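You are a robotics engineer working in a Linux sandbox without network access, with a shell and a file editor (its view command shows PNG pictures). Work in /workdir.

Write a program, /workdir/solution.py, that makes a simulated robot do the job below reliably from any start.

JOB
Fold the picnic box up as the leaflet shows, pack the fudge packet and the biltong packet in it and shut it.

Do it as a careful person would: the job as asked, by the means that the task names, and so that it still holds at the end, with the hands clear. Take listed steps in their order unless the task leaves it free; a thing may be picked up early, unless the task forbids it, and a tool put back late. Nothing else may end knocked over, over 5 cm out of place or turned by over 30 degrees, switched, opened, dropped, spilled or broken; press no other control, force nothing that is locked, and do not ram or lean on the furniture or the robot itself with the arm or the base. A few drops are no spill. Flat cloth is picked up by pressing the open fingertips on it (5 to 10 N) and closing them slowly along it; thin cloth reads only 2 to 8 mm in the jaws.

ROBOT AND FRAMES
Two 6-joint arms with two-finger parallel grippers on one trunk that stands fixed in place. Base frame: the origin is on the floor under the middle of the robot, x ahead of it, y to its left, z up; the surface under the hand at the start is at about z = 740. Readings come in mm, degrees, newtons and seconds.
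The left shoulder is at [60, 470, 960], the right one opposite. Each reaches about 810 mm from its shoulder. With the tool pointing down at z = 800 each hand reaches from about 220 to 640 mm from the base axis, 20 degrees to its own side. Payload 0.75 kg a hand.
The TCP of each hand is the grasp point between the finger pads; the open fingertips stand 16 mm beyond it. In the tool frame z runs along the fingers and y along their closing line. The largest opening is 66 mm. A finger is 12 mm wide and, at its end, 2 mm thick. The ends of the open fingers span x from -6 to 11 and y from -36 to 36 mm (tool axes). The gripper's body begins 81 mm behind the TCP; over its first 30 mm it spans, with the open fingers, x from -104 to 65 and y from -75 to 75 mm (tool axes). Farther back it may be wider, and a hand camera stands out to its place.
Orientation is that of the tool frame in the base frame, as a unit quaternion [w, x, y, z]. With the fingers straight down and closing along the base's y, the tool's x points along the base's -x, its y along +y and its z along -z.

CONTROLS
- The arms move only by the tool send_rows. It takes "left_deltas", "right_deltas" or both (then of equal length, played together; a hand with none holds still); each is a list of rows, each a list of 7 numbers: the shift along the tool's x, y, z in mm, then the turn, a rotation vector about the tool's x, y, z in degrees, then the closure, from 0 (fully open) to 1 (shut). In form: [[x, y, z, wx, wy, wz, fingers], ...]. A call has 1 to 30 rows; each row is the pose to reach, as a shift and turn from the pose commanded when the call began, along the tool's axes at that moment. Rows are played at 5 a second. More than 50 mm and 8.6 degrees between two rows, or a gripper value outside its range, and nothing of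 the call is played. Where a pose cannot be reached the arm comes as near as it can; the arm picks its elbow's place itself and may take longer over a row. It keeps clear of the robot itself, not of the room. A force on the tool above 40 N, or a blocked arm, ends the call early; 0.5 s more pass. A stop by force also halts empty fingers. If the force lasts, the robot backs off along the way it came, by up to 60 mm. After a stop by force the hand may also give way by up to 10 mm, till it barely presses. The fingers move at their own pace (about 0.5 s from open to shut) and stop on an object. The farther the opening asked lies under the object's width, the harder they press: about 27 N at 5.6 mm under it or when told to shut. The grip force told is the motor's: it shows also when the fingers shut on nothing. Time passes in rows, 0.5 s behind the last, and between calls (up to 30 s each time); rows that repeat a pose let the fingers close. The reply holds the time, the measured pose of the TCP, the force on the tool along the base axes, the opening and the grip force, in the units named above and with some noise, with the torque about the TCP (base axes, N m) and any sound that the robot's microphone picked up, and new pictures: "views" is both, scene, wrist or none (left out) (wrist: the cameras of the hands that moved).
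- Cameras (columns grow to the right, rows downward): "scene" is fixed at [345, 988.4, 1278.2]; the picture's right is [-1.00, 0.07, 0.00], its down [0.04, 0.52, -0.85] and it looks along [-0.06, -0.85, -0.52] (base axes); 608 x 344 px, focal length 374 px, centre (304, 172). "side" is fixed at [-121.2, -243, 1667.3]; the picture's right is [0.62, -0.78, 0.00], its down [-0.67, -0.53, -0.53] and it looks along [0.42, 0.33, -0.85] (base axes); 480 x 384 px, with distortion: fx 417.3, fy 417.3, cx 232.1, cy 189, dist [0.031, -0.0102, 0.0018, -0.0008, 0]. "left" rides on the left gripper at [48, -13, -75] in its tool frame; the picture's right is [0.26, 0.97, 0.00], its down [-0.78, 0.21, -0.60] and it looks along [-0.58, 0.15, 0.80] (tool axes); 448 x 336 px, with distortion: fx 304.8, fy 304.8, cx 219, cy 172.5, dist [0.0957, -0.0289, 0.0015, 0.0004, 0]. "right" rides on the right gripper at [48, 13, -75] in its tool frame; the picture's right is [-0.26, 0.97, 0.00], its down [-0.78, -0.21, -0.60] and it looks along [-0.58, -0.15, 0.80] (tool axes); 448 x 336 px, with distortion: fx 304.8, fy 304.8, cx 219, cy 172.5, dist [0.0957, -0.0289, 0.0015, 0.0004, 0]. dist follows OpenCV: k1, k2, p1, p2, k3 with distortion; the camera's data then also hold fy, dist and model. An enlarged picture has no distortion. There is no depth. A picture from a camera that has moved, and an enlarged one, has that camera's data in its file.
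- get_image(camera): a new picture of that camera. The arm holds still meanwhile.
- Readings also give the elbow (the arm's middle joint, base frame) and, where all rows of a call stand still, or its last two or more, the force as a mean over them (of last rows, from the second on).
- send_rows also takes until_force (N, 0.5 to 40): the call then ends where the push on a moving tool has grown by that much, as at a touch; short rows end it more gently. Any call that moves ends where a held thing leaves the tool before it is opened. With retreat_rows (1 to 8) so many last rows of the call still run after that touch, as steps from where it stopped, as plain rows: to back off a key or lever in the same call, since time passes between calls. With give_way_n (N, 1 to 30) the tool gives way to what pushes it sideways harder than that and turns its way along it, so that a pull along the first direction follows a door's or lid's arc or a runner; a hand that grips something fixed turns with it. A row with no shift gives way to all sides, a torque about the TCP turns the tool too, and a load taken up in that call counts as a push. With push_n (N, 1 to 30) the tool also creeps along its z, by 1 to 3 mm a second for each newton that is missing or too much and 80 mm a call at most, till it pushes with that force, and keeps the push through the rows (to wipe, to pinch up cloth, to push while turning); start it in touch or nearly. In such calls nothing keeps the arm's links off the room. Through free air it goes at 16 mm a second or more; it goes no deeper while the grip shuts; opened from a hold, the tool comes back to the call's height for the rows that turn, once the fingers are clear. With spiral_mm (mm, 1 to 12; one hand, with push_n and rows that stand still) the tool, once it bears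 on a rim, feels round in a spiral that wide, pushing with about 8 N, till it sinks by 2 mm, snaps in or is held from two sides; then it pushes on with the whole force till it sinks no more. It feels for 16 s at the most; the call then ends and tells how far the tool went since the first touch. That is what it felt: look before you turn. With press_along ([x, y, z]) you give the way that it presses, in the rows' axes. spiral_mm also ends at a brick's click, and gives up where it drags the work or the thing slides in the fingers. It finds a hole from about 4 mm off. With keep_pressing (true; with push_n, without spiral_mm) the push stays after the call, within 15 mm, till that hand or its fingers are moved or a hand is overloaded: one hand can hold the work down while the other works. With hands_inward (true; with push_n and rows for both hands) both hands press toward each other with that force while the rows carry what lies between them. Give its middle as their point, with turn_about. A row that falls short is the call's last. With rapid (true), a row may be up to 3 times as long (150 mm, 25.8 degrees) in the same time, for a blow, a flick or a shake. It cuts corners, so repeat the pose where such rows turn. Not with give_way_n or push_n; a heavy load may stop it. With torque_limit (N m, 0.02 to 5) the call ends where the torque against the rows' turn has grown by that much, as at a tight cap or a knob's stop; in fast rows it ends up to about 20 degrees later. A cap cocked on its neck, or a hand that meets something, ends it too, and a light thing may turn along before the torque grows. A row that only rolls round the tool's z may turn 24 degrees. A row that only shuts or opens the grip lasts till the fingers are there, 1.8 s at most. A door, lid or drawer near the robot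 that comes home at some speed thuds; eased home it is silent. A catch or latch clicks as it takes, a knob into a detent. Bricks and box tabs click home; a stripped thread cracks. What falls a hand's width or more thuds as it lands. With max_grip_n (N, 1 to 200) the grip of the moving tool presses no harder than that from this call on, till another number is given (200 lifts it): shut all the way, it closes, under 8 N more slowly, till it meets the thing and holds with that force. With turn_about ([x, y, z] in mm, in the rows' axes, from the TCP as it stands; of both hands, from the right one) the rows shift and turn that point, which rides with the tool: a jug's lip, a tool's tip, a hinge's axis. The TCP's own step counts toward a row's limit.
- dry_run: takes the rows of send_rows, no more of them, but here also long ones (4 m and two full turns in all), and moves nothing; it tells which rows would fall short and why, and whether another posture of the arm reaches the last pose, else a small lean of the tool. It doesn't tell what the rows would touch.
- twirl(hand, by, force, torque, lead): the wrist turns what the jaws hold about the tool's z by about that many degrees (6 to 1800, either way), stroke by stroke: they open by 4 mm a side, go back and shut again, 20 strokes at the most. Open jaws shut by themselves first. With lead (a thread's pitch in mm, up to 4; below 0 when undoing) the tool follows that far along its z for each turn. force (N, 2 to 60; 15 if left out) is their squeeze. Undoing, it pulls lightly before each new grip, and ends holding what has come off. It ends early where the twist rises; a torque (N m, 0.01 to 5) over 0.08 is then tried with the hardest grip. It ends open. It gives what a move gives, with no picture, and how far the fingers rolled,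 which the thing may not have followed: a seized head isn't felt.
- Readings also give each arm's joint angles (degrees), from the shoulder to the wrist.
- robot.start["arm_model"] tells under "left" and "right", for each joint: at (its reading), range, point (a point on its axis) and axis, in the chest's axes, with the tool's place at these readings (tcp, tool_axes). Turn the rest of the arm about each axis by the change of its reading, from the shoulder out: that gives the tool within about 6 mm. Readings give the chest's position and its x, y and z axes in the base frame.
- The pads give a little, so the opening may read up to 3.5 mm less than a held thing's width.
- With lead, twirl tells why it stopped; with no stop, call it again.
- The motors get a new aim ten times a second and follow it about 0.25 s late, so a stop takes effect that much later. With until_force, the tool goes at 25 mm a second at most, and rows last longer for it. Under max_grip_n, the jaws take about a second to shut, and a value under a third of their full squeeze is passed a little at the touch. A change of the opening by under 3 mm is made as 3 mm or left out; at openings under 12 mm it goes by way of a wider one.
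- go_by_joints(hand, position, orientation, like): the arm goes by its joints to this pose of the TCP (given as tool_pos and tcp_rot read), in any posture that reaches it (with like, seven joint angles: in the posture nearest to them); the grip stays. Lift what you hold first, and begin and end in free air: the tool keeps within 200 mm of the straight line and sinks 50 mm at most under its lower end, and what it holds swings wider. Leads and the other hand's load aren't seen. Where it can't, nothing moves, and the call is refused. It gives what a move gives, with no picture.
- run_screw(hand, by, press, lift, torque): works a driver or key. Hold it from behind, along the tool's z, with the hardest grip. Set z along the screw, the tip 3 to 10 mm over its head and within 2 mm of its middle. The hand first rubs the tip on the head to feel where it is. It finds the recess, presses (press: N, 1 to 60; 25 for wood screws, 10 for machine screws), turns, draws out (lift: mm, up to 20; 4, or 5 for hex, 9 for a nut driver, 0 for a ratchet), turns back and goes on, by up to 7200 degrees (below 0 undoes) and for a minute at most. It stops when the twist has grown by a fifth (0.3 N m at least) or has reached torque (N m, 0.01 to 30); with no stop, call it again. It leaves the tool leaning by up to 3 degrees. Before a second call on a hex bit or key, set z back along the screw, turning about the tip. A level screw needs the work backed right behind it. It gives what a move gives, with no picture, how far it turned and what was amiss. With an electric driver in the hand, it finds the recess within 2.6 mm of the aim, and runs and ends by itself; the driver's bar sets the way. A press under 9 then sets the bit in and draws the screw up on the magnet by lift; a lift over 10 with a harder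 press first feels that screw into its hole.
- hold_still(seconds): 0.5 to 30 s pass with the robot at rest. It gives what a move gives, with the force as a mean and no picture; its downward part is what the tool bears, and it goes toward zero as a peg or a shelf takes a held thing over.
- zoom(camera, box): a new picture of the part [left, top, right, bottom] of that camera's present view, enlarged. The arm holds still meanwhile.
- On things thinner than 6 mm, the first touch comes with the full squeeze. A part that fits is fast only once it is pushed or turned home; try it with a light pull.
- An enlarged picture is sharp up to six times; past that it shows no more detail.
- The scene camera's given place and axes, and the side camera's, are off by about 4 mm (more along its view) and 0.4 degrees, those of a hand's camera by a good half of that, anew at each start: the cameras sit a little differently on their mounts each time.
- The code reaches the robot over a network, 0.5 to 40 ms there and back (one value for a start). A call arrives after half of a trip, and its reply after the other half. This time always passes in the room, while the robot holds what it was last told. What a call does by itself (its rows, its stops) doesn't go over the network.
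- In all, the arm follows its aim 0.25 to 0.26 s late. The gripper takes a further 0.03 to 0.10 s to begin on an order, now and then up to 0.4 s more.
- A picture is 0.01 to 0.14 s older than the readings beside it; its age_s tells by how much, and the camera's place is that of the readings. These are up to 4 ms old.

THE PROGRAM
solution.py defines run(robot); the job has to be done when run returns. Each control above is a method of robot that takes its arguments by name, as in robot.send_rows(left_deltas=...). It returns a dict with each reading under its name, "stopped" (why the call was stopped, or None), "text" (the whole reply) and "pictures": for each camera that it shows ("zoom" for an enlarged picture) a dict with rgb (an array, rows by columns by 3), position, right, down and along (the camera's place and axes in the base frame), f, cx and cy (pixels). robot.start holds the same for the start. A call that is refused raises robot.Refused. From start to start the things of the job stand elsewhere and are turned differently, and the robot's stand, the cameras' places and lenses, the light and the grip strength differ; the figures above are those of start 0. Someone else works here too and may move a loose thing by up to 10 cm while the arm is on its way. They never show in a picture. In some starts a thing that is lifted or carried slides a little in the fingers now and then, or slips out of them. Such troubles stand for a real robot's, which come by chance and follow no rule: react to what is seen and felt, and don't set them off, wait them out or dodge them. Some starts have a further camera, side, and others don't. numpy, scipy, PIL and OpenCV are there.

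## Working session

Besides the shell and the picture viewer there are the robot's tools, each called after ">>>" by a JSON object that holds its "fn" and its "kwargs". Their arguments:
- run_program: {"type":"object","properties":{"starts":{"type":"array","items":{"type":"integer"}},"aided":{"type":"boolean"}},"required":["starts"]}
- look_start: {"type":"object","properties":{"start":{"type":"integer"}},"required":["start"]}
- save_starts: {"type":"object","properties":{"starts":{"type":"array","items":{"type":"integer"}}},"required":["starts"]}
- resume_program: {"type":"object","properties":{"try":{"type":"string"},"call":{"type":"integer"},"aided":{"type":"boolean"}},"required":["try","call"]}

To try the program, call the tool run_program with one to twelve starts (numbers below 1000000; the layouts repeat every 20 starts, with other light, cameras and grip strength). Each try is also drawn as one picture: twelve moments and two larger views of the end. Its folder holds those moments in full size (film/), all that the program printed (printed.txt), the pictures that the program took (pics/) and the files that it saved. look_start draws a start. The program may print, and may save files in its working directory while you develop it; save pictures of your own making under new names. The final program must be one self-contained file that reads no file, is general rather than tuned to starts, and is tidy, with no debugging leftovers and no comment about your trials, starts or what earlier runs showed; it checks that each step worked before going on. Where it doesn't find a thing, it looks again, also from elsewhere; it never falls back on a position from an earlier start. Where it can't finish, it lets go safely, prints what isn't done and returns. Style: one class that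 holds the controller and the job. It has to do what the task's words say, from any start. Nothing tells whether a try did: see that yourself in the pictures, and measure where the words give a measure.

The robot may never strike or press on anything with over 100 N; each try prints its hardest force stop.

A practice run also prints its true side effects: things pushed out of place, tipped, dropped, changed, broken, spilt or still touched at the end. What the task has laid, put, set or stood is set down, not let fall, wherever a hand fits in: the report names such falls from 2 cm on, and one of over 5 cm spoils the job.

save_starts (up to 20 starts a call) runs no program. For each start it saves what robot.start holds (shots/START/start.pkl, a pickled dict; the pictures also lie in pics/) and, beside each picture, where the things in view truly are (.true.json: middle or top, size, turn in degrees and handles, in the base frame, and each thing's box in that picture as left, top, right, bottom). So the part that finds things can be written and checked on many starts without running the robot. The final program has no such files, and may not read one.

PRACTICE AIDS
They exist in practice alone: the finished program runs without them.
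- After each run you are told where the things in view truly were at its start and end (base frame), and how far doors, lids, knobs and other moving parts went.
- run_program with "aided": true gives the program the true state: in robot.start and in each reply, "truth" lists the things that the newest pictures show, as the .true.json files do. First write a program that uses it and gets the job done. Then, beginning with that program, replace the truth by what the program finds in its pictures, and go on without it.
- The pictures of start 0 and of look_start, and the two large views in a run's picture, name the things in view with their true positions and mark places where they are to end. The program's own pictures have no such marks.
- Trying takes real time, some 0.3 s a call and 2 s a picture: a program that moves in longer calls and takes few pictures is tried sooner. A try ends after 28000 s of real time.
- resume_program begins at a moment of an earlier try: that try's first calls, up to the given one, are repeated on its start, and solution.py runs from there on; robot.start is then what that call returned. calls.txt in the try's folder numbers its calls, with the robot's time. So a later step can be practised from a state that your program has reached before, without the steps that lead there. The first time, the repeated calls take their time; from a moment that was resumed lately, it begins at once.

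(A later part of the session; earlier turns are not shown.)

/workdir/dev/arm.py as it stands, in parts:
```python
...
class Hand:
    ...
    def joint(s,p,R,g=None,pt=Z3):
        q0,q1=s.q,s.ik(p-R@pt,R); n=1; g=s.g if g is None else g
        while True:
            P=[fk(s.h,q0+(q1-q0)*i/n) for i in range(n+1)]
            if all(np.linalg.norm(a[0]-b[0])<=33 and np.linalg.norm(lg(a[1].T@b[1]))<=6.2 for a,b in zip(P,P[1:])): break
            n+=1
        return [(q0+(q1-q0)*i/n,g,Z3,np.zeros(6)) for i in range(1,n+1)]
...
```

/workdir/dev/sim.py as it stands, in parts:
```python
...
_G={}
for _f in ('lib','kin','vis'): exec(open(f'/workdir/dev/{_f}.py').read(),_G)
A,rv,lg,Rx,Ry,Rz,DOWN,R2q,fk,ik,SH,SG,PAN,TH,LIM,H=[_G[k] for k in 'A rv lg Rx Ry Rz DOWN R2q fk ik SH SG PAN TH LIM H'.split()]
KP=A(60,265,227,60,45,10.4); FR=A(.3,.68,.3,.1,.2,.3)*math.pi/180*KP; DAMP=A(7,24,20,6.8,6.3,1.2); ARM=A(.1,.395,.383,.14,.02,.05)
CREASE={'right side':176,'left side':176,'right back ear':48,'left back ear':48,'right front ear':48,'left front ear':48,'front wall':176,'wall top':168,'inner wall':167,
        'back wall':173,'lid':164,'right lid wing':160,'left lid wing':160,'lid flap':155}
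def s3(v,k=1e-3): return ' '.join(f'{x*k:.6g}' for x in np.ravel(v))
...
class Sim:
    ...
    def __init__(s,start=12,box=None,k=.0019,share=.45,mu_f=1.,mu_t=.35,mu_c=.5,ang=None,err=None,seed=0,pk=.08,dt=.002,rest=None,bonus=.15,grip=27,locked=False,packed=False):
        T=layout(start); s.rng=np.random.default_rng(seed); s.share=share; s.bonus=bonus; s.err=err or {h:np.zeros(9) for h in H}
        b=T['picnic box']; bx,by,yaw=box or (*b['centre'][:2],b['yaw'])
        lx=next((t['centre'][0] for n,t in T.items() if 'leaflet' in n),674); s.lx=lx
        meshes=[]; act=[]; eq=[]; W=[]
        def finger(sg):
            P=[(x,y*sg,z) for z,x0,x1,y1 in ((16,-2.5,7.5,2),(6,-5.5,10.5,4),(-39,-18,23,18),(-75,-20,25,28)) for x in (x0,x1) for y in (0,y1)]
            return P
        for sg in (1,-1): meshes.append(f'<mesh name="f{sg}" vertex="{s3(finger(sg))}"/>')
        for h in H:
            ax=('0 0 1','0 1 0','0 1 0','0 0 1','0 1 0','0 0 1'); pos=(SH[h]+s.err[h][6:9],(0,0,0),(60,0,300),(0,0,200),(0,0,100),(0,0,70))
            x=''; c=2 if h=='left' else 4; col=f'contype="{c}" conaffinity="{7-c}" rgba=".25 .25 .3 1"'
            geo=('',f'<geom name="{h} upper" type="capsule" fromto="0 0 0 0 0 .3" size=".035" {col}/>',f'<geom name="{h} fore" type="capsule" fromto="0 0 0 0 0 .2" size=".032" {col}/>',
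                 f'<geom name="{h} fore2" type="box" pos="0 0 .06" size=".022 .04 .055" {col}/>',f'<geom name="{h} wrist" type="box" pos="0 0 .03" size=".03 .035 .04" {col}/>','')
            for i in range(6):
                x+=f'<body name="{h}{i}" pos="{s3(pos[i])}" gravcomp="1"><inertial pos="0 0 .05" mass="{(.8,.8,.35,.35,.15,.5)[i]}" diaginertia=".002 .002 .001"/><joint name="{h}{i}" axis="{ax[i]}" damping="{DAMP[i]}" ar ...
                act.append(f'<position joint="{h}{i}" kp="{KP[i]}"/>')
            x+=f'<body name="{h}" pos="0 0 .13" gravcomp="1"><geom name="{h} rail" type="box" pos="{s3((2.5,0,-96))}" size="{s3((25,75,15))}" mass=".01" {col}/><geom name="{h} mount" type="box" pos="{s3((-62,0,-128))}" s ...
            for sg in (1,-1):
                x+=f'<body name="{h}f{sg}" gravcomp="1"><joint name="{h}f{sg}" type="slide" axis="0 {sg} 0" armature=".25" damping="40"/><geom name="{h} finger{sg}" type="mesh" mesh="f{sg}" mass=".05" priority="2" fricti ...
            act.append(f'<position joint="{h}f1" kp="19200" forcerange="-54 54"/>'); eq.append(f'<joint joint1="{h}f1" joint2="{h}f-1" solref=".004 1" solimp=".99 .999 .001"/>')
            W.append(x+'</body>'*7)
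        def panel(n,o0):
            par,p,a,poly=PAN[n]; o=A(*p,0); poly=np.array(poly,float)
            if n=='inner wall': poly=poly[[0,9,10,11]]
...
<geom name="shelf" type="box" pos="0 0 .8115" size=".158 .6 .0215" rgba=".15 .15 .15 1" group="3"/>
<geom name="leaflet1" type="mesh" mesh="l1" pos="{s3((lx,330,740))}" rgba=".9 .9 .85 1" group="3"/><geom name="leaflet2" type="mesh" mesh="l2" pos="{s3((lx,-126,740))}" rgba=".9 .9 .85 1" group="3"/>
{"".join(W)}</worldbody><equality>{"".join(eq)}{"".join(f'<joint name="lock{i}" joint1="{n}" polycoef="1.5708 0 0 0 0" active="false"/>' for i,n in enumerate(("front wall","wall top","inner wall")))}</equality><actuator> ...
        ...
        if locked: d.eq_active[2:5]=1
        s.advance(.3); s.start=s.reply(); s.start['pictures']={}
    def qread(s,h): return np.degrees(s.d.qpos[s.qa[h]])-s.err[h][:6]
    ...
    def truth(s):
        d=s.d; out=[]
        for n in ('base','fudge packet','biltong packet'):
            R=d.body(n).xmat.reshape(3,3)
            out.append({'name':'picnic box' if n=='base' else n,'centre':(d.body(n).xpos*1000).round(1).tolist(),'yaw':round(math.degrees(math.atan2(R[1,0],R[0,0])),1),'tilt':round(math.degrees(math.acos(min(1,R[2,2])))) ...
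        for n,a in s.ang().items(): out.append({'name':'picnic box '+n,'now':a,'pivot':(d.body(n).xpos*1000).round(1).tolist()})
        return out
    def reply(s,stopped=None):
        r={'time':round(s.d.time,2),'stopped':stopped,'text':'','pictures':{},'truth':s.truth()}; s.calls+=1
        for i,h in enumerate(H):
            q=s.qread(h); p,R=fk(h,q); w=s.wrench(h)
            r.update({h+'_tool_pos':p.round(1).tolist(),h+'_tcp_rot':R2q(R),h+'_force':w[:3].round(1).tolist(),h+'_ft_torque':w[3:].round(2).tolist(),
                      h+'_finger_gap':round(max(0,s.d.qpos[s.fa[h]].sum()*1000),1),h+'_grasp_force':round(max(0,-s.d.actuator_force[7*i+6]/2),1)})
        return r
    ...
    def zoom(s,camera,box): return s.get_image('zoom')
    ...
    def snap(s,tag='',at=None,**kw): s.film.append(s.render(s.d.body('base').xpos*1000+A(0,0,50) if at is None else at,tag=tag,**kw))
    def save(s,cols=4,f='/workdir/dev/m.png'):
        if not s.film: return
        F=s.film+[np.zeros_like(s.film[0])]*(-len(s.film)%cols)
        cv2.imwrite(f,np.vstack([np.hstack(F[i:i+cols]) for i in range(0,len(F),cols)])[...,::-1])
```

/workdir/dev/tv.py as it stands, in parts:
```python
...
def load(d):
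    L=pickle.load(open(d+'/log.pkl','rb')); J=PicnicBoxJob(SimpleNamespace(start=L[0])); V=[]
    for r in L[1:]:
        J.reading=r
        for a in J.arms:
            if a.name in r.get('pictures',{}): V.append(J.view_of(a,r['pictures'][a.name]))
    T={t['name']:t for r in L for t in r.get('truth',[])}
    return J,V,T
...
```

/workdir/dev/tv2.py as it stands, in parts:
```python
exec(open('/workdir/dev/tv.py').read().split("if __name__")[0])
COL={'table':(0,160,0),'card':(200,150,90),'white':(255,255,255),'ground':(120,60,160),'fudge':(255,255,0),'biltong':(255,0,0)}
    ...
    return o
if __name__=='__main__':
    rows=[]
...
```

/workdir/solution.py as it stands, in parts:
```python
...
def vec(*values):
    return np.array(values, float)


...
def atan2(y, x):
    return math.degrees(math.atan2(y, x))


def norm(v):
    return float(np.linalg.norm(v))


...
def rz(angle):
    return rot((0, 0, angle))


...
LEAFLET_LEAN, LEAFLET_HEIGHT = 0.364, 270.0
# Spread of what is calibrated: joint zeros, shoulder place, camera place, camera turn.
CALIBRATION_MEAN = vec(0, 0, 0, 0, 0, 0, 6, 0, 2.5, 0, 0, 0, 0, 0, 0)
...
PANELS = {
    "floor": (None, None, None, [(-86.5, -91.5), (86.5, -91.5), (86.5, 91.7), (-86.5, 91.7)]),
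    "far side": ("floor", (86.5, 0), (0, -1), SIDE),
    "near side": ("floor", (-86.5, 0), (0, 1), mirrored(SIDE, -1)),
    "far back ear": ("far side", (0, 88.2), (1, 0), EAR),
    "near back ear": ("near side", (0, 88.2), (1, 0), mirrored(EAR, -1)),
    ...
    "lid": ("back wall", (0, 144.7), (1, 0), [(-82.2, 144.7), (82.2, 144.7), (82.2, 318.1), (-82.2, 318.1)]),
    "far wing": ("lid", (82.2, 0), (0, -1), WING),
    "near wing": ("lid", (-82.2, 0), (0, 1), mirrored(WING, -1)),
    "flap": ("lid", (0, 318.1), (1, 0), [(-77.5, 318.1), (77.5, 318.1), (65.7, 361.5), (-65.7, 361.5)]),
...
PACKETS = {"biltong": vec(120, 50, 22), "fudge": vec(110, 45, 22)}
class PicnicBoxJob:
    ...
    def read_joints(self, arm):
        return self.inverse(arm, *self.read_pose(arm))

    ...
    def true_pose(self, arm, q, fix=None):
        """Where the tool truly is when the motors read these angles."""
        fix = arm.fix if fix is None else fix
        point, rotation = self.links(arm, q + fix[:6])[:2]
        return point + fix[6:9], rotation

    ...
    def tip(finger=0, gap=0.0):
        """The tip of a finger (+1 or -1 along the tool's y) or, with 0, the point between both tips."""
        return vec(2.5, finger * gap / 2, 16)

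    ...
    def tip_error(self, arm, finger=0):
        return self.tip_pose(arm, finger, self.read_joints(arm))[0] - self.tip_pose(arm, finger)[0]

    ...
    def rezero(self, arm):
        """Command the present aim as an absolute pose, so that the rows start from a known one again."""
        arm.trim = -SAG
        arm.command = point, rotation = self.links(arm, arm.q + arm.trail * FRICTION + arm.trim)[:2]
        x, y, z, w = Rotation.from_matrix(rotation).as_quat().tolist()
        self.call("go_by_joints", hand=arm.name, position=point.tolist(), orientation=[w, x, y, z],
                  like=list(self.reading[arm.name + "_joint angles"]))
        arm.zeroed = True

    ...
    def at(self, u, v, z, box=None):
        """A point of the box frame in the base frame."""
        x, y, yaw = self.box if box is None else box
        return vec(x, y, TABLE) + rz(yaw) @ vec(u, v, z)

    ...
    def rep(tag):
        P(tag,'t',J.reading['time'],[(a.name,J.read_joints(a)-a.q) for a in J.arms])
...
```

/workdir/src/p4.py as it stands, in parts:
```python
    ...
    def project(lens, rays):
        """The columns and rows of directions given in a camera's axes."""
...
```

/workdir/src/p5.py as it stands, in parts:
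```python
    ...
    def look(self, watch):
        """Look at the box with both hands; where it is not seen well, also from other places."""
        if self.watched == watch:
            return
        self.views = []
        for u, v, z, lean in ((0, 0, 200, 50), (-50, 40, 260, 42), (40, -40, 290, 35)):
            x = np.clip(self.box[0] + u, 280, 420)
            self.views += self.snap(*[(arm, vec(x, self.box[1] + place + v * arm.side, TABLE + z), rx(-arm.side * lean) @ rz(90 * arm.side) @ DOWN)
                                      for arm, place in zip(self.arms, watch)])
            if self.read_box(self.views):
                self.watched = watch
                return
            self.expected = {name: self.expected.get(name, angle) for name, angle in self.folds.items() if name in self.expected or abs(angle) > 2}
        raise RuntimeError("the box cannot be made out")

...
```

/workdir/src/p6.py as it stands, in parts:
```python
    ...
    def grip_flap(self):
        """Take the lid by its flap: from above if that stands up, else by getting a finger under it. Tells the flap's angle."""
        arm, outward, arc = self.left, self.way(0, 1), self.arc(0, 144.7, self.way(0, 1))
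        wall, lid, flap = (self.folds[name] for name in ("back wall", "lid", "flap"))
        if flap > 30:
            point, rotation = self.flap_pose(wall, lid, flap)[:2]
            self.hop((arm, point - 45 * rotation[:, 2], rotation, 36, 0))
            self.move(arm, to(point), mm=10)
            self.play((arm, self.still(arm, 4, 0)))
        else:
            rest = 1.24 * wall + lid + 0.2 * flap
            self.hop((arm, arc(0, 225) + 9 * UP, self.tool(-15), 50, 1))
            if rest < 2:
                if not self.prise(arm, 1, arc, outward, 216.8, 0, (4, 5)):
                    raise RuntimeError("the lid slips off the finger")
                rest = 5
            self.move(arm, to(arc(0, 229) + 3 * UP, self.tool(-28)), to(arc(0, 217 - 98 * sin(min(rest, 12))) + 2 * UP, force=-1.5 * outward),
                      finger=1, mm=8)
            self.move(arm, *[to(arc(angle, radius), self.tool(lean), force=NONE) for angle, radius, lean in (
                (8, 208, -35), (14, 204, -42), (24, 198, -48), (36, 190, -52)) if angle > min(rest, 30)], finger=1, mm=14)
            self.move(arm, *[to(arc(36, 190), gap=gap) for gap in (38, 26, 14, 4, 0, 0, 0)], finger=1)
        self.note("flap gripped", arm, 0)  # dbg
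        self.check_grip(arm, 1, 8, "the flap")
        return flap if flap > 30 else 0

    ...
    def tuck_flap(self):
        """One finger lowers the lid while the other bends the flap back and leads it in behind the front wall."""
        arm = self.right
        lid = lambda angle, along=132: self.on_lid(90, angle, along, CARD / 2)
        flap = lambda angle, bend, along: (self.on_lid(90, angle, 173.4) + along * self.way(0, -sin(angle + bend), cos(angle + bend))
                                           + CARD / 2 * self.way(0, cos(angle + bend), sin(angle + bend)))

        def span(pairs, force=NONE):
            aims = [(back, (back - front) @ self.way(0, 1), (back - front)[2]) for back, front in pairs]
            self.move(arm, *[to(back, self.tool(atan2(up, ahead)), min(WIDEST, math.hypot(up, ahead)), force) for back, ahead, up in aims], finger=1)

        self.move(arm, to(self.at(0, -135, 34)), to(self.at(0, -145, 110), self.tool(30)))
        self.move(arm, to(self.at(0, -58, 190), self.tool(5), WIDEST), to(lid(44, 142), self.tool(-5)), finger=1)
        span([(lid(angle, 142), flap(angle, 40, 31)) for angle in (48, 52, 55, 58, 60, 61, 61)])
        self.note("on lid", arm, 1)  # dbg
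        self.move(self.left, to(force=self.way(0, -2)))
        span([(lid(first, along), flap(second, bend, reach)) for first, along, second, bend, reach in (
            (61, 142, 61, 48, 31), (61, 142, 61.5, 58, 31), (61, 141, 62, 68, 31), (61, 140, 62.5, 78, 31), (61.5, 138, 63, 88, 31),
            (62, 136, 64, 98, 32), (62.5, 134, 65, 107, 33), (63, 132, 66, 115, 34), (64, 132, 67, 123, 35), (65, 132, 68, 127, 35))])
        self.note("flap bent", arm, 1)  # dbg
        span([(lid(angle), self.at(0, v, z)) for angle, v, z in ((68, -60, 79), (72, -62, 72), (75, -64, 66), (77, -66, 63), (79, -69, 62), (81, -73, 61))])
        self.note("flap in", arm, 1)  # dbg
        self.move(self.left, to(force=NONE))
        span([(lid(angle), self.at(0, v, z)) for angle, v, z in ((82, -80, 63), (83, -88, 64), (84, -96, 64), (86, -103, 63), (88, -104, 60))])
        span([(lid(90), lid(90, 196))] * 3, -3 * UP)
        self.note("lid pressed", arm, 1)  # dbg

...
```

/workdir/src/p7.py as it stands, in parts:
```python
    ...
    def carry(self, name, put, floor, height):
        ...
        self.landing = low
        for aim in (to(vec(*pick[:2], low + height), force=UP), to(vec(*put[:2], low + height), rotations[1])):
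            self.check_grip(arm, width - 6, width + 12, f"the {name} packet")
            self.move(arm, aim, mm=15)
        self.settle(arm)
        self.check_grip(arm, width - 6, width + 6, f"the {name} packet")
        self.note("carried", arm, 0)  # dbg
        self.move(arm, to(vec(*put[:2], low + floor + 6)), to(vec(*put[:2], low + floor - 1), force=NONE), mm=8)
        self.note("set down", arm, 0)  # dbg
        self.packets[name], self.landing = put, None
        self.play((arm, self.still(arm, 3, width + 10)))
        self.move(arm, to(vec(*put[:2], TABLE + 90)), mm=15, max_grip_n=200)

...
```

```bash
cd /workdir; cat > dev/devjob.py <<'E'

# ---------------- development wrapper ----------------
import pickle, time, traceback, base64, zlib
OVERRIDE = True
RESUME = None
STOP_AT = None
SHOTS = {"trouble", "gave up", "over", "pinched", "scooped", "up", "pinch", "flap gripped", "ajar", "flap bent", "flap in", "lid pressed", "set down"}
def true_name(n):
    n = n.replace("far ", "right ").replace("near ", "left ").replace(" wing", " lid wing")
    return "picnic box " + ("lid flap" if n == "flap" else n)
SHORT = {n: "".join(w[0] for w in n.split()) for n in PANELS} | {"far wing": "fwg", "near wing": "nwg", "flap": "fl"}
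def fmt(x):
    if isinstance(x, np.ndarray): return "[" + " ".join(f"{v:.1f}" for v in x.ravel()) + "]"
    if isinstance(x, (float, np.floating)): return f"{x:.1f}"
    if isinstance(x, (tuple, list)): return "(" + " ".join(fmt(v) for v in x) + ")"
    return str(x)
def angles(f): return " ".join(f"{SHORT[n]}:{a:.0f}" for n, a in f.items() if abs(a) > 1.5)
class Dev(PicnicBoxJob):
    def __init__(self, robot):
        self.out = open(globals().get("OUT", "out.txt"), "w"); self.log = []; self.truth = {}; self.fresh = set(); self.n = 0; self.gauge = vec(0, 0, 0); self.t0 = time.time(); self.done = 0; self.step_name = ""
        self.robot = robot
        if RESUME:
            self.__dict__.update(pickle.loads(zlib.decompress(base64.b64decode(RESUME)))); self.left, self.right = self.arms
        else: super().__init__(robot)
        self.absorb(robot.start)
    def absorb(self, r):
        self.fresh = set()
        for t in r.get("truth") or []:
            old = self.truth.get(t["name"])
            if old and "centre" in t and ("packet" in t["name"] or t["name"] == "picnic box") and norm(vec(*t["centre"]) - old["centre"]) > 6:
                self.say(f"      moved {t['name']} {old['centre']} {old['yaw']} -> {t['centre']} {t['yaw']} tilt {t['tilt']}")
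            self.truth[t["name"]] = t; self.fresh.add(t["name"])
    def say(self, *a): print(*a, file=self.out, flush=True)
    def call(self, control, **arguments):
        self.n += 1
        r = super().call(control, **arguments); self.absorb(r)
        if r.get("stopped"): self.say(f"[{self.n}] STOP", r["stopped"])
        if r.get("heard"): self.say(f"[{self.n}] heard", r["heard"])
        return r
    def gauged(self, p):
        return vec(*(rz(self.gauge[2]) @ vec(p[0] - 380, p[1] - 50, 0))[:2] + (380, 50) + self.gauge[:2], p[2] + self.gauge[2])
    def true_box(self, gauged=True):
        t = self.truth["picnic box"]; p = vec(*t["centre"][:2], t["yaw"])
        a, b = ("picnic box " + n for n in ("front wall", "back wall"))
        if {a, b} <= self.fresh and "pivot" in self.truth[a]:
            d = vec(*self.truth[b]["pivot"]) - self.truth[a]["pivot"]; p[2] = np.clip(atan2(-d[0], d[1]), p[2] - .5, p[2] + .5)
        return self.gauged(p) if gauged else p
    def true_folds(self): return {n: self.truth[true_name(n)]["now"] if true_name(n) in self.truth else 0. for n in self.folds}
    def shot(self, tag):
        if not self.truth or self.box is None: return
        if hasattr(self.robot, "snap"): return self.robot.shot(tag)
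        cam = self.scene; ray = np.array([cam["right"], cam["down"], cam["along"]]) @ (self.at(0, 30, 50) - cam["position"]); u, v = self.project(cam, ray); r = 230 * cam["f"] / ray[2]
        H, W = cam["shape"][:2]; box = [max(0, u - r), max(0, v - r * .7), min(W, u + r), min(H, v + r * .7)]
        try: rep = self.robot.zoom(camera="scene", box=[float(x) for x in box])
        except self.robot.Refused as e: return self.say("zoom refused", e)
        self.n += 1; self.absorb(rep)
        self.log.append(dict(kind="shot", n=self.n, tag=tag, step=self.step_name, jpg=cv2.imencode(".jpg", rep["pictures"]["zoom"]["rgb"][..., ::-1])[1]))
    def note(self, tag, *items):
        if tag in SHOTS: self.shot(tag)
        s = []
        if items and isinstance(items[0], SimpleNamespace):
            arm = items[0]; r = self.reading; g = r[arm.name + "_finger_gap"]; box = self.true_box() if self.truth else self.box
            p, R = self.true_pose(arm, self.read_joints(arm)); inv = lambda x: (x - self.at(0, 0, 0, box)) @ rz(box[2])
            s = [arm.name[0].upper(), "+", fmt(inv(p + R @ self.tip(1, g))), "-", fmt(inv(p + R @ self.tip(-1, g))), "err", fmt(self.tip_error(arm, items[1]) @ rz(box[2])), "F", fmt(vec(*r[arm.name + "_force"]) @ rz(box[2])), f"gap {g} gf {r[arm.name + '_grasp_force']}"]
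            items = items[2:]
        if tag == "packet" and items[0] + " packet" in self.truth:
            t = self.truth[items[0] + " packet"]; e = items[1] - self.gauged(vec(*t["centre"][:2], t["yaw"])); e[2] = (e[2] + 90) % 180 - 90; s = ["ERR", fmt(e), "z", t["centre"][2], "tilt", t["tilt"]]
        extra = ["|", angles(self.true_folds()), fmt(self.true_box() - self.box)] if self.truth and self.box is not None and tag not in ("fit", "missing", "packet", "calibrate", "engaged") else []
        self.say(f"[{self.n}] t={self.reading['time']:.0f}" + (f" real={time.time() - self.t0:.0f}" if tag == "step" else ""), tag.upper() if tag in ("step", "trouble", "gave up") else tag, *map(fmt, items), *s, *extra)
        if tag == "step":
            self.step_name = items[0]
            state = {k: v for k, v in self.__dict__.items() if k not in ("out", "log", "robot", "t0", "left", "right", "views", "surveys", "reading")}
            state.update(views=[], watched=None, reading={k: v for k, v in self.reading.items() if k != "pictures"},
                         surveys=[SimpleNamespace(box=S.box, sights=[SimpleNamespace(**{**vars(x), "view": SimpleNamespace(arm=x.view.arm, q=x.view.q)}) for x in S.sights]) for S in self.surveys])
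            self.log.append(dict(kind="state", n=self.n, step=items[0], index=self.done, state=base64.b64encode(zlib.compress(pickle.dumps(state))).decode())); self.done += 1
            if STOP_AT is not None and self.done > STOP_AT: raise KeyboardInterrupt
    def steps(self): return super().steps()[self.done:]
    def survey(self):
        if not RESUME: super().survey(); self.say("table", self.leaflet_x, self.edge_x, self.end_y)
    def rezero(self, arm):
        if not (RESUME and self.step_name and not self.log): super().rezero(arm)
    def view_of(self, arm, picture):
        view = super().view_of(arm, picture); view.index = len(self.log)
        self.log.append(dict(kind="view", n=self.n, step=self.step_name, arm=arm.name, q=view.q, fix=arm.fix.copy(), mount=arm.mount, green=arm.green, gap=self.reading[arm.name + "_finger_gap"],
                             lens={k: v for k, v in picture.items() if k != "rgb"}, png=cv2.imencode(".png", picture["rgb"])[1], truth=dict(self.truth), fresh=set(self.fresh), gauge=self.gauge.copy(),
                             box=self.box, folds=dict(self.folds), packets=dict(self.packets), table=(self.leaflet_x, self.edge_x, self.end_y), caller=traceback.extract_stack()[-2].name))
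        return view
    def calibrate(self, views):
        ok = super().calibrate(views); self.log.append(dict(kind="calibrate", n=self.n, views=[v.index for v in views], ok=ok))
        if ok and self.truth:
            self.gauge = vec(0, 0, 0); self.gauge[2] = self.box[2] - self.true_box()[2]; self.gauge[:2] = (self.box - self.true_box())[:2]
        self.say("calibrated", ok, "gauge", fmt(self.gauge), "L", fmt(self.left.fix), "R", fmt(self.right.fix))
        return ok
    def read_box(self, views):
        entry = dict(kind="look", n=self.n, step=self.step_name, views=[v.index for v in views], box=self.box, folds=dict(self.folds), expected=dict(self.expected), clicked=self.clicked, creased=set(self.creased)); self.log.append(entry)
        ok = super().read_box(views); entry.update(ok=ok, got=(self.box, dict(self.folds)))
        if self.truth:
            box, folds = self.true_box(), self.true_folds(); entry.update(true=(box, folds), fresh=set(self.fresh)); e = self.box - box; d = {n: self.folds[n] - folds[n] for n in folds}
            bad = ok and (norm(e[:2]) > 5 or abs(e[2]) > 2 or max(map(abs, d.values())) > 12)
            self.say(f"[{self.n}] look", "BAD" if bad else "ok" if ok else "FAILED", fmt(self.box), "err", fmt(e), angles({n: x for n, x in d.items() if abs(x) > 2.5}) if ok else "", "| true", angles(folds))
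            if bad and OVERRIDE: self.box, self.folds = (box if norm(e[:2]) > 5 or abs(e[2]) > 2 else self.box), {n: folds[n] if abs(d[n]) > 12 else self.folds[n] for n in folds}
        else: self.say(f"[{self.n}] look", ok, fmt(self.box), angles(self.folds))
        return ok
    def look(self, watch):
        try: super().look(watch)
        except RuntimeError as e:
            if not (OVERRIDE and self.truth and "made out" in str(e)): raise
            self.say("OVERRIDE"); self.box, self.folds, self.expected, self.watched = self.true_box(), self.true_folds(), {}, watch
def run(robot):
    job = Dev(robot)
    if not RESUME and "scene" in robot.start["pictures"]:
        cam = robot.start["pictures"]["scene"]; job.scene = {k: v for k, v in cam.items() if k != "rgb"} | {"shape": cam["rgb"].shape}
    try: job.run()
    except KeyboardInterrupt: pass
    except Exception: traceback.print_exc(file=job.out)
    finally:
        if job.truth:
            job.shot("end"); b = job.true_box(False)
            job.say("END", f"t={job.reading['time']:.0f} real={time.time() - job.t0:.0f}", angles(job.true_folds()), *[fmt((vec(*job.truth[n + ' packet']['centre']) - job.at(0, 0, 0, b)) @ rz(b[2])) for n in PACKETS if n + ' packet' in job.truth])
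        else: job.say("END", f"t={job.reading['time']:.0f} real={time.time() - job.t0:.0f}")
        job.out.flush(); pickle.dump(job.log, open(globals().get("LOG", "log.pkl"), "wb"))
    return job
E
cat > dev/build <<'E'
#!/usr/bin/env python3
# build final | dev [NAME=VALUE ...] [resume RUN INDEX]
import sys,re,pickle,glob,py_compile
def source(dev):
    s=''.join(open(f).read().rstrip('\n')+'\n\n' for f in sorted(glob.glob('/workdir/src/p?.py'))).rstrip('\n')+'\n'
    if dev: return s+open('/workdir/dev/devjob.py').read()
    return ''.join(l for l in s.splitlines(True) if not l.rstrip().endswith('# dbg'))
if __name__=='__main__':
    a=sys.argv[2:]; s=source(sys.argv[1]=='dev')
    if 'resume' in a:
        i=a.index('resume'); e=next(e for e in pickle.load(open(f'/workdir/runs/{a[i+1]}/log.pkl','rb')) if e['kind']=='state' and e['index']==int(a[i+2])); s+=f'RESUME={e["state"]!r}\n'; print('resume at call',e['n'],e['step']); del a[i:i+3]
    s+=''.join(x+'\n' for x in a)
    open('/workdir/solution.py','w').write(s); py_compile.compile('/workdir/solution.py',doraise=True); print(len(s.splitlines()),'lines')
E
chmod +x dev/build
cat > dev/sim2.py <<'E'
from sim import *
import sim
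SAGQ=A(0,.8,.5,0,-.15,0)
MOUNT={h:(A(48,-13*k,-75),np.linalg.svd(A((.26*k,.97,0),(-.78,.21*k,-.6),(-.58,.15*k,.8)).T)) for h,k in (('left',1),('right',-1))}
MOUNT={h:(p,u@vt) for h,(p,(u,_,vt)) in MOUNT.items()}
K=np.array([[304.8,0,218.5],[0,304.8,172],[0,0,1]]); DIST=A(.0957,-.0289,.0015,.0004,0)
_g=np.stack(np.meshgrid(np.arange(448.),np.arange(336.)),-1).reshape(-1,1,2); RAYS=np.c_[cv2.undistortPoints(_g,K,DIST)[:,0],np.ones(len(_g))]; RAYS/=np.linalg.norm(RAYS,axis=1)[:,None]
FOOT={0:478,1:478,8:478,2:628,17:628}; ENDS=dict(zip(range(20),(-350,-350,-250,-300,-350,-250,-350,-300,-450,-350,-350,-300,-350,-450,-450,-450,-350,-400,-350,-300)))
class Sim2(Sim):
    def __init__(s,start=12,seed=0,errs=1,foot=None,fast=False,**k):
        rng=np.random.default_rng(seed+start*100); err={h:rng.normal(size=9)*A(.7,.7,.7,2,2,2,3,3,3)*errs+A(0,0,0,0,0,0,6,0,2.5) for h in H}
        s.camerr={h:(rng.normal(size=3)*1.8*errs,rv(rng.normal(size=3)*.2*errs)) for h in H}; s.heard=None; s.ready=False; s.events={}
        super().__init__(start,err=err,seed=seed,**k); s.foot=s.lx-96; s.end=ENDS[start%20]; s.ready=True; s.start=s.reply(); s.pics(s.start,H)
    def qread(s,h): return np.degrees(s.d.qpos[s.qa[h]])-s.err[h][:6]
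    def advance(s,T):
        for i in (0,1): s.d.ctrl[7*i:7*i+6]+=np.radians(SAGQ)
        for _ in range(max(1,round(T/.1))):
            super().advance(T/max(1,round(T/.1))); a=np.degrees(s.d.qpos[s.ca])
            if not s.locked and not s.d.eq_active[2] and abs(a[6]+a[7]+a[8]-270)<4 and abs(a[6]-90)<4 and abs(a[7]-90)<14: s.locked=True; s.d.eq_active[2:5]=1; s.heard='click, click'
        for i in (0,1): s.d.ctrl[7*i:7*i+6]-=np.radians(SAGQ)
    def reply(s,stopped=None):
        r=super().reply(stopped)
        if s.calls in s.events: s.events.pop(s.calls)(s)
        for h in H: r[h+'_joint angles']=[0]*7
        if s.heard: r['heard']=s.heard; s.heard=None
        return r
    def picture(s,h):
        m,d=s.m,s.d; b=d.body(h); R=b.xmat.reshape(3,3); eye=b.xpos*1000+R@(MOUNT[h][0]+s.camerr[h][0]); C=R@MOUNT[h][1]@s.camerr[h][1]; V=RAYS@C.T; n=len(V)
        gid=np.zeros(n,np.int32); dist=np.zeros(n); N=np.zeros(n*3); eye0=eye+C[:,2]*0
        g=m.geom(h+' cam').id; m.geom_group[g]=5
        mujoco.mj_multiRay(m,d,eye0/1000,V.ravel(),np.array([1,1,1,1,0,0],np.uint8),1,-1,gid,dist,N,n,10); m.geom_group[g]=0
        if not hasattr(s,'col'):
            nm=[m.geom(i).name for i in range(m.ngeom)]
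            s.col=np.array([(130,160,128) if x=='table' else (225,190,50) if 'fudge' in x else (160,42,45) if 'biltong' in x else (240,236,225) if 'leaflet' in x else (205,162,115) if x in CREASE or x.startswith(('base','tab')) else (38,36,36) for x in nm]+[(175,95,35)],float)
        P=eye+V*dist[:,None]*1000; t=gid==m.geom('table').id; gid[t&((P[:,0]<s.foot-358)|(P[:,1]<s.end))]=-1; gid[t&(P[:,0]>s.foot)&(P[:,1]>s.end)]=m.geom('leaflet1').id
        N=N.reshape(-1,3); img=(s.col[gid]*(.65+.35*np.clip(N@A(.2,.3,.93),-.3,1))[:,None]).reshape(336,448,3)
        img=cv2.GaussianBlur(img,(0,0),.8)+s.rng.normal(size=img.shape)*1.5
        p,R=fk(h,s.qread(h)); C=R@MOUNT[h][1]
        return dict(rgb=img.clip(0,255).astype(np.uint8),position=p+R@MOUNT[h][0],right=C[:,0],down=C[:,1],along=C[:,2],f=304.8,fy=304.8,cx=219.,cy=172.5,dist=DIST)
    def pics(s,r,hands): r['pictures']={h:s.picture(h) for h in hands}; return r
    def get_image(s,camera): return s.pics(s.reply(),[camera])
    def send_rows(s,views=None,**k):
        r=super().send_rows(**k)
        return s.pics(r,[h for h in H if k.get(h+'_deltas')]) if views else r
    def go_by_joints(s,hand,position,orientation,like):
        s.cmd[hand]=(A(*position),sim._G['q2R'](orientation)); i=H.index(hand); s.d.ctrl[7*i:7*i+6]=np.radians(ik(hand,*s.cmd[hand])+s.err[hand][:6]); s.advance(.8); return s.reply()
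    def shot(s,tag): s.snap(f'{s.calls} {tag}',az=110,el=25,width=520,size=(320,240))
    def shove(s,name,dx,dy,turn=0):
        a=s.m.joint(name).qposadr[0]; s.d.qpos[a:a+2]+=A(dx,dy)/1000; q=np.zeros(4); mujoco.mju_mulQuat(q,np.array(R2q(Rz(turn))),s.d.qpos[a+3:a+7].copy()); s.d.qpos[a+3:a+7]=q
E
cat > dev/l2 <<'E'
#!/usr/bin/env python3
# l2 TAG 'Sim2 args' [NAME=VALUE...] [resume TAG INDEX] : whole job on the replica
import os; os.environ['OMP_NUM_THREADS']=os.environ['OPENBLAS_NUM_THREADS']='1'
import sys,time,pickle; sys.path.insert(0,'/workdir/dev')
from sim2 import *
from importlib.machinery import SourceFileLoader
cv2.setNumThreads(1); os.makedirs('/tmp/l',exist_ok=True)
tag=sys.argv[1]; a=sys.argv[3:]; G={'OUT':f'/tmp/l/{tag}.txt','LOG':f'/tmp/l/{tag}.pkl','__name__':'job'}
src=SourceFileLoader('b','/workdir/dev/build').load_module().source(True); open(f'/tmp/l/{tag}.py','w').write(src); exec(compile(src,f'/tmp/l/{tag}.py','exec'),G)
if 'resume' in a:
    i=a.index('resume'); e=next(e for e in pickle.load(open(f'/tmp/l/{a[i+1]}.pkl','rb')) if e['kind']=='state' and e['index']==int(a[i+2])); G['RESUME']=e['state']; rb=pickle.load(open(f'/tmp/l/{a[i+1]}.{a[i+2]}.sim','rb')); rb.film=[]; rb.hits={}; rb.near={}; del a[i:i+3]
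else: rb=eval(f'Sim2({sys.argv[2]})')
G['rb']=rb
for x in a: exec(x,G)
note=G['Dev'].note
def note2(self,t,*items):
    if t=='step': pickle.dump(rb,open(f'/tmp/l/{tag}.{self.done}.sim','wb'))
    note(self,t,*items)
G['Dev'].note=note2
t0=time.time(); J=G['run'](rb)
J.say(f'{time.time()-t0:.0f}s real, {rb.d.time:.0f}s sim, peak {rb.peak:.0f}',{'|'.join(k):float(v) for k,v in rb.hits.items() if any(w in k[0]+k[1] for w in ('rail','mount','cam','wrist','fore','upper','shelf','leaflet')) or ('finger' in k[0] and 'finger' in k[1] and k[0][0]!=k[1][0]) or ('packet' in k[0]+k[1] and 'table' not in k)}); J.say('near',getattr(rb,'near',0)); rb.save(6,f'/tmp/l/{tag}.png')
E
chmod +x dev/l2; timeout 500 dev/l2 a 12 STOP_AT=2; cat /tmp/l/a.txt
```

```text
[8] t=23 calibrate [0.9 1.1 0.8 0.9 0.7 0.8 0.9 1.8 0.5 0.8 0.6] [373.6 124.3 7.8]
calibrated True gauge [-1.7 0.3 -0.2] L [0.4 -0.4 -0.6 0.8 -1.8 1.5 7.1 -0.2 1.6 -2.8 -0.5 1.0 -0.0 -0.1 -0.0] R [0.7 -0.5 0.5 0.2 0.2 2.6 4.9 0.2 7.5 0.1 0.1 -2.7 0.1 0.3 0.2]
[8] t=23 packet biltong [421.1 -257.4 -4.0] 21167.0 ERR [-0.2 0.5 -0.8] z 751.0 tilt 0
[8] t=23 packet fudge [302.0 -192.0 -94.0] 24863.2 ERR [0.5 0.5 0.2] z 751.0 tilt 0
table 578.0 220.0 -349.0
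[8] t=23 real=11 STEP clear the working area |  [0.0 0.0 0.0]
[9] t=26 packet biltong [421.4 -258.4 -3.3] 7577.5 ERR [0.1 -0.5 -0.1] z 751.0 tilt 0
[10] t=28 packet fudge [302.0 -192.9 -94.0] 5756.9 ERR [0.5 -0.4 0.2] z 751.0 tilt 0
[13] t=34 packet fudge [301.9 -192.0 -94.0] 4937.1 ERR [0.4 0.5 0.2] z 751.0 tilt 0
[16] t=39 gripped R + [-136.1 -299.1 5.8] - [-92.1 -308.2 5.8] err [-0.2 0.0 -0.2] F [-0.6 -1.6 8.7] gap 45.0 gf 5.5 |  [0.0 0.0 0.0]
      moved fudge packet [304.2, -193.0, 751.0] -93.9 -> [304.3, -192.8, 781.0] -93.8 tilt 0
      moved fudge packet [304.3, -192.8, 781.0] -93.8 -> [302.5, -251.0, 781.1] -89.9 tilt 0
[18] t=41 carried R + [-146.1 -357.9 35.9] - [-101.5 -364.0 35.9] err [-0.1 -0.1 -0.1] F [8.8 7.5 -9.6] gap 45.0 gf 5.5 |  [0.0 0.0 0.0]
      moved fudge packet [302.5, -251.0, 781.1] -89.9 -> [301.6, -251.9, 751.0] -89.9 tilt 0
[19] t=43 set down R + [-147.2 -358.7 5.7] - [-102.6 -364.7 5.6] err [-1.1 -0.9 0.6] F [-2.4 -0.4 13.1] gap 45.0 gf 5.5 |  [0.0 0.0 0.0]
[23] t=52 packet biltong [421.5 -258.4 -3.3] 7670.9 ERR [0.2 -0.5 -0.1] z 751.0 tilt 0
[24] t=54 packet fudge [299.0 -252.1 90.0] 5632.9 ERR [-0.0 -0.8 0.1] z 751.0 tilt 0
[24] t=54 real=19 STEP bring the blank into reach |  [0.0 0.0 0.0]
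[25] t=56 fit 0 ([373.7 124.3 7.9] 127 0.0 [0.2 0.3 0.1])
[25] look ok [373.7 124.3 7.9] err [0.1 0.1 0.0]  | true 
[25] t=56 station [373.7 124.3 7.9] 5.3 [358.0 75.0 2.0] 13.9 |  [-0.1 -0.1 -0.0]
[26] t=60 missing 0.0
[26] t=60 missing 0.0
[27] t=61 missing 0.0
[27] t=61 missing 0.0
      moved picnic box [375.0, 124.0, 741.4] 8.0 -> [360.1, 76.3, 741.4] 2.1 tilt 0
[33] t=72 fit 0 ([358.7 76.8 2.0] 83 0.0 [0.3 0.3 0.1])
[33] look ok [358.7 76.8 2.0] err [0.1 0.1 0.0]  | true 
[36] t=84 calibrate [0.6 0.5 0.6 0.6 0.3 0.3] [358.7 76.5 1.9]
calibrated True gauge [-1.6 0.1 -0.2] L [0.3 -0.5 -0.6 0.8 -1.8 1.6 7.1 -0.2 1.4 -2.8 -0.5 1.2 -0.0 -0.1 -0.0] R [0.7 -0.4 0.5 0.2 0.2 2.6 4.9 0.2 8.5 0.2 0.1 -2.6 0.1 0.3 0.2]
[37] t=86 fit 0 ([358.6 76.6 2.0] 84 0.0 [0.3 0.2 0.1])
[37] look ok [358.6 76.6 2.0] err [-0.0 0.1 0.0]  | true 
[37] t=86 real=33 STEP raise the far side |  [0.0 -0.1 -0.0]
END t=86 real=33  [51.2 -336.5 11.0] [-70.8 -325.7 11.0]
33s real, 86s sim, peak 27 {'fudge packet|right finger1': 6.6, 'fudge packet|right finger-1': 5.6}
near {}
```

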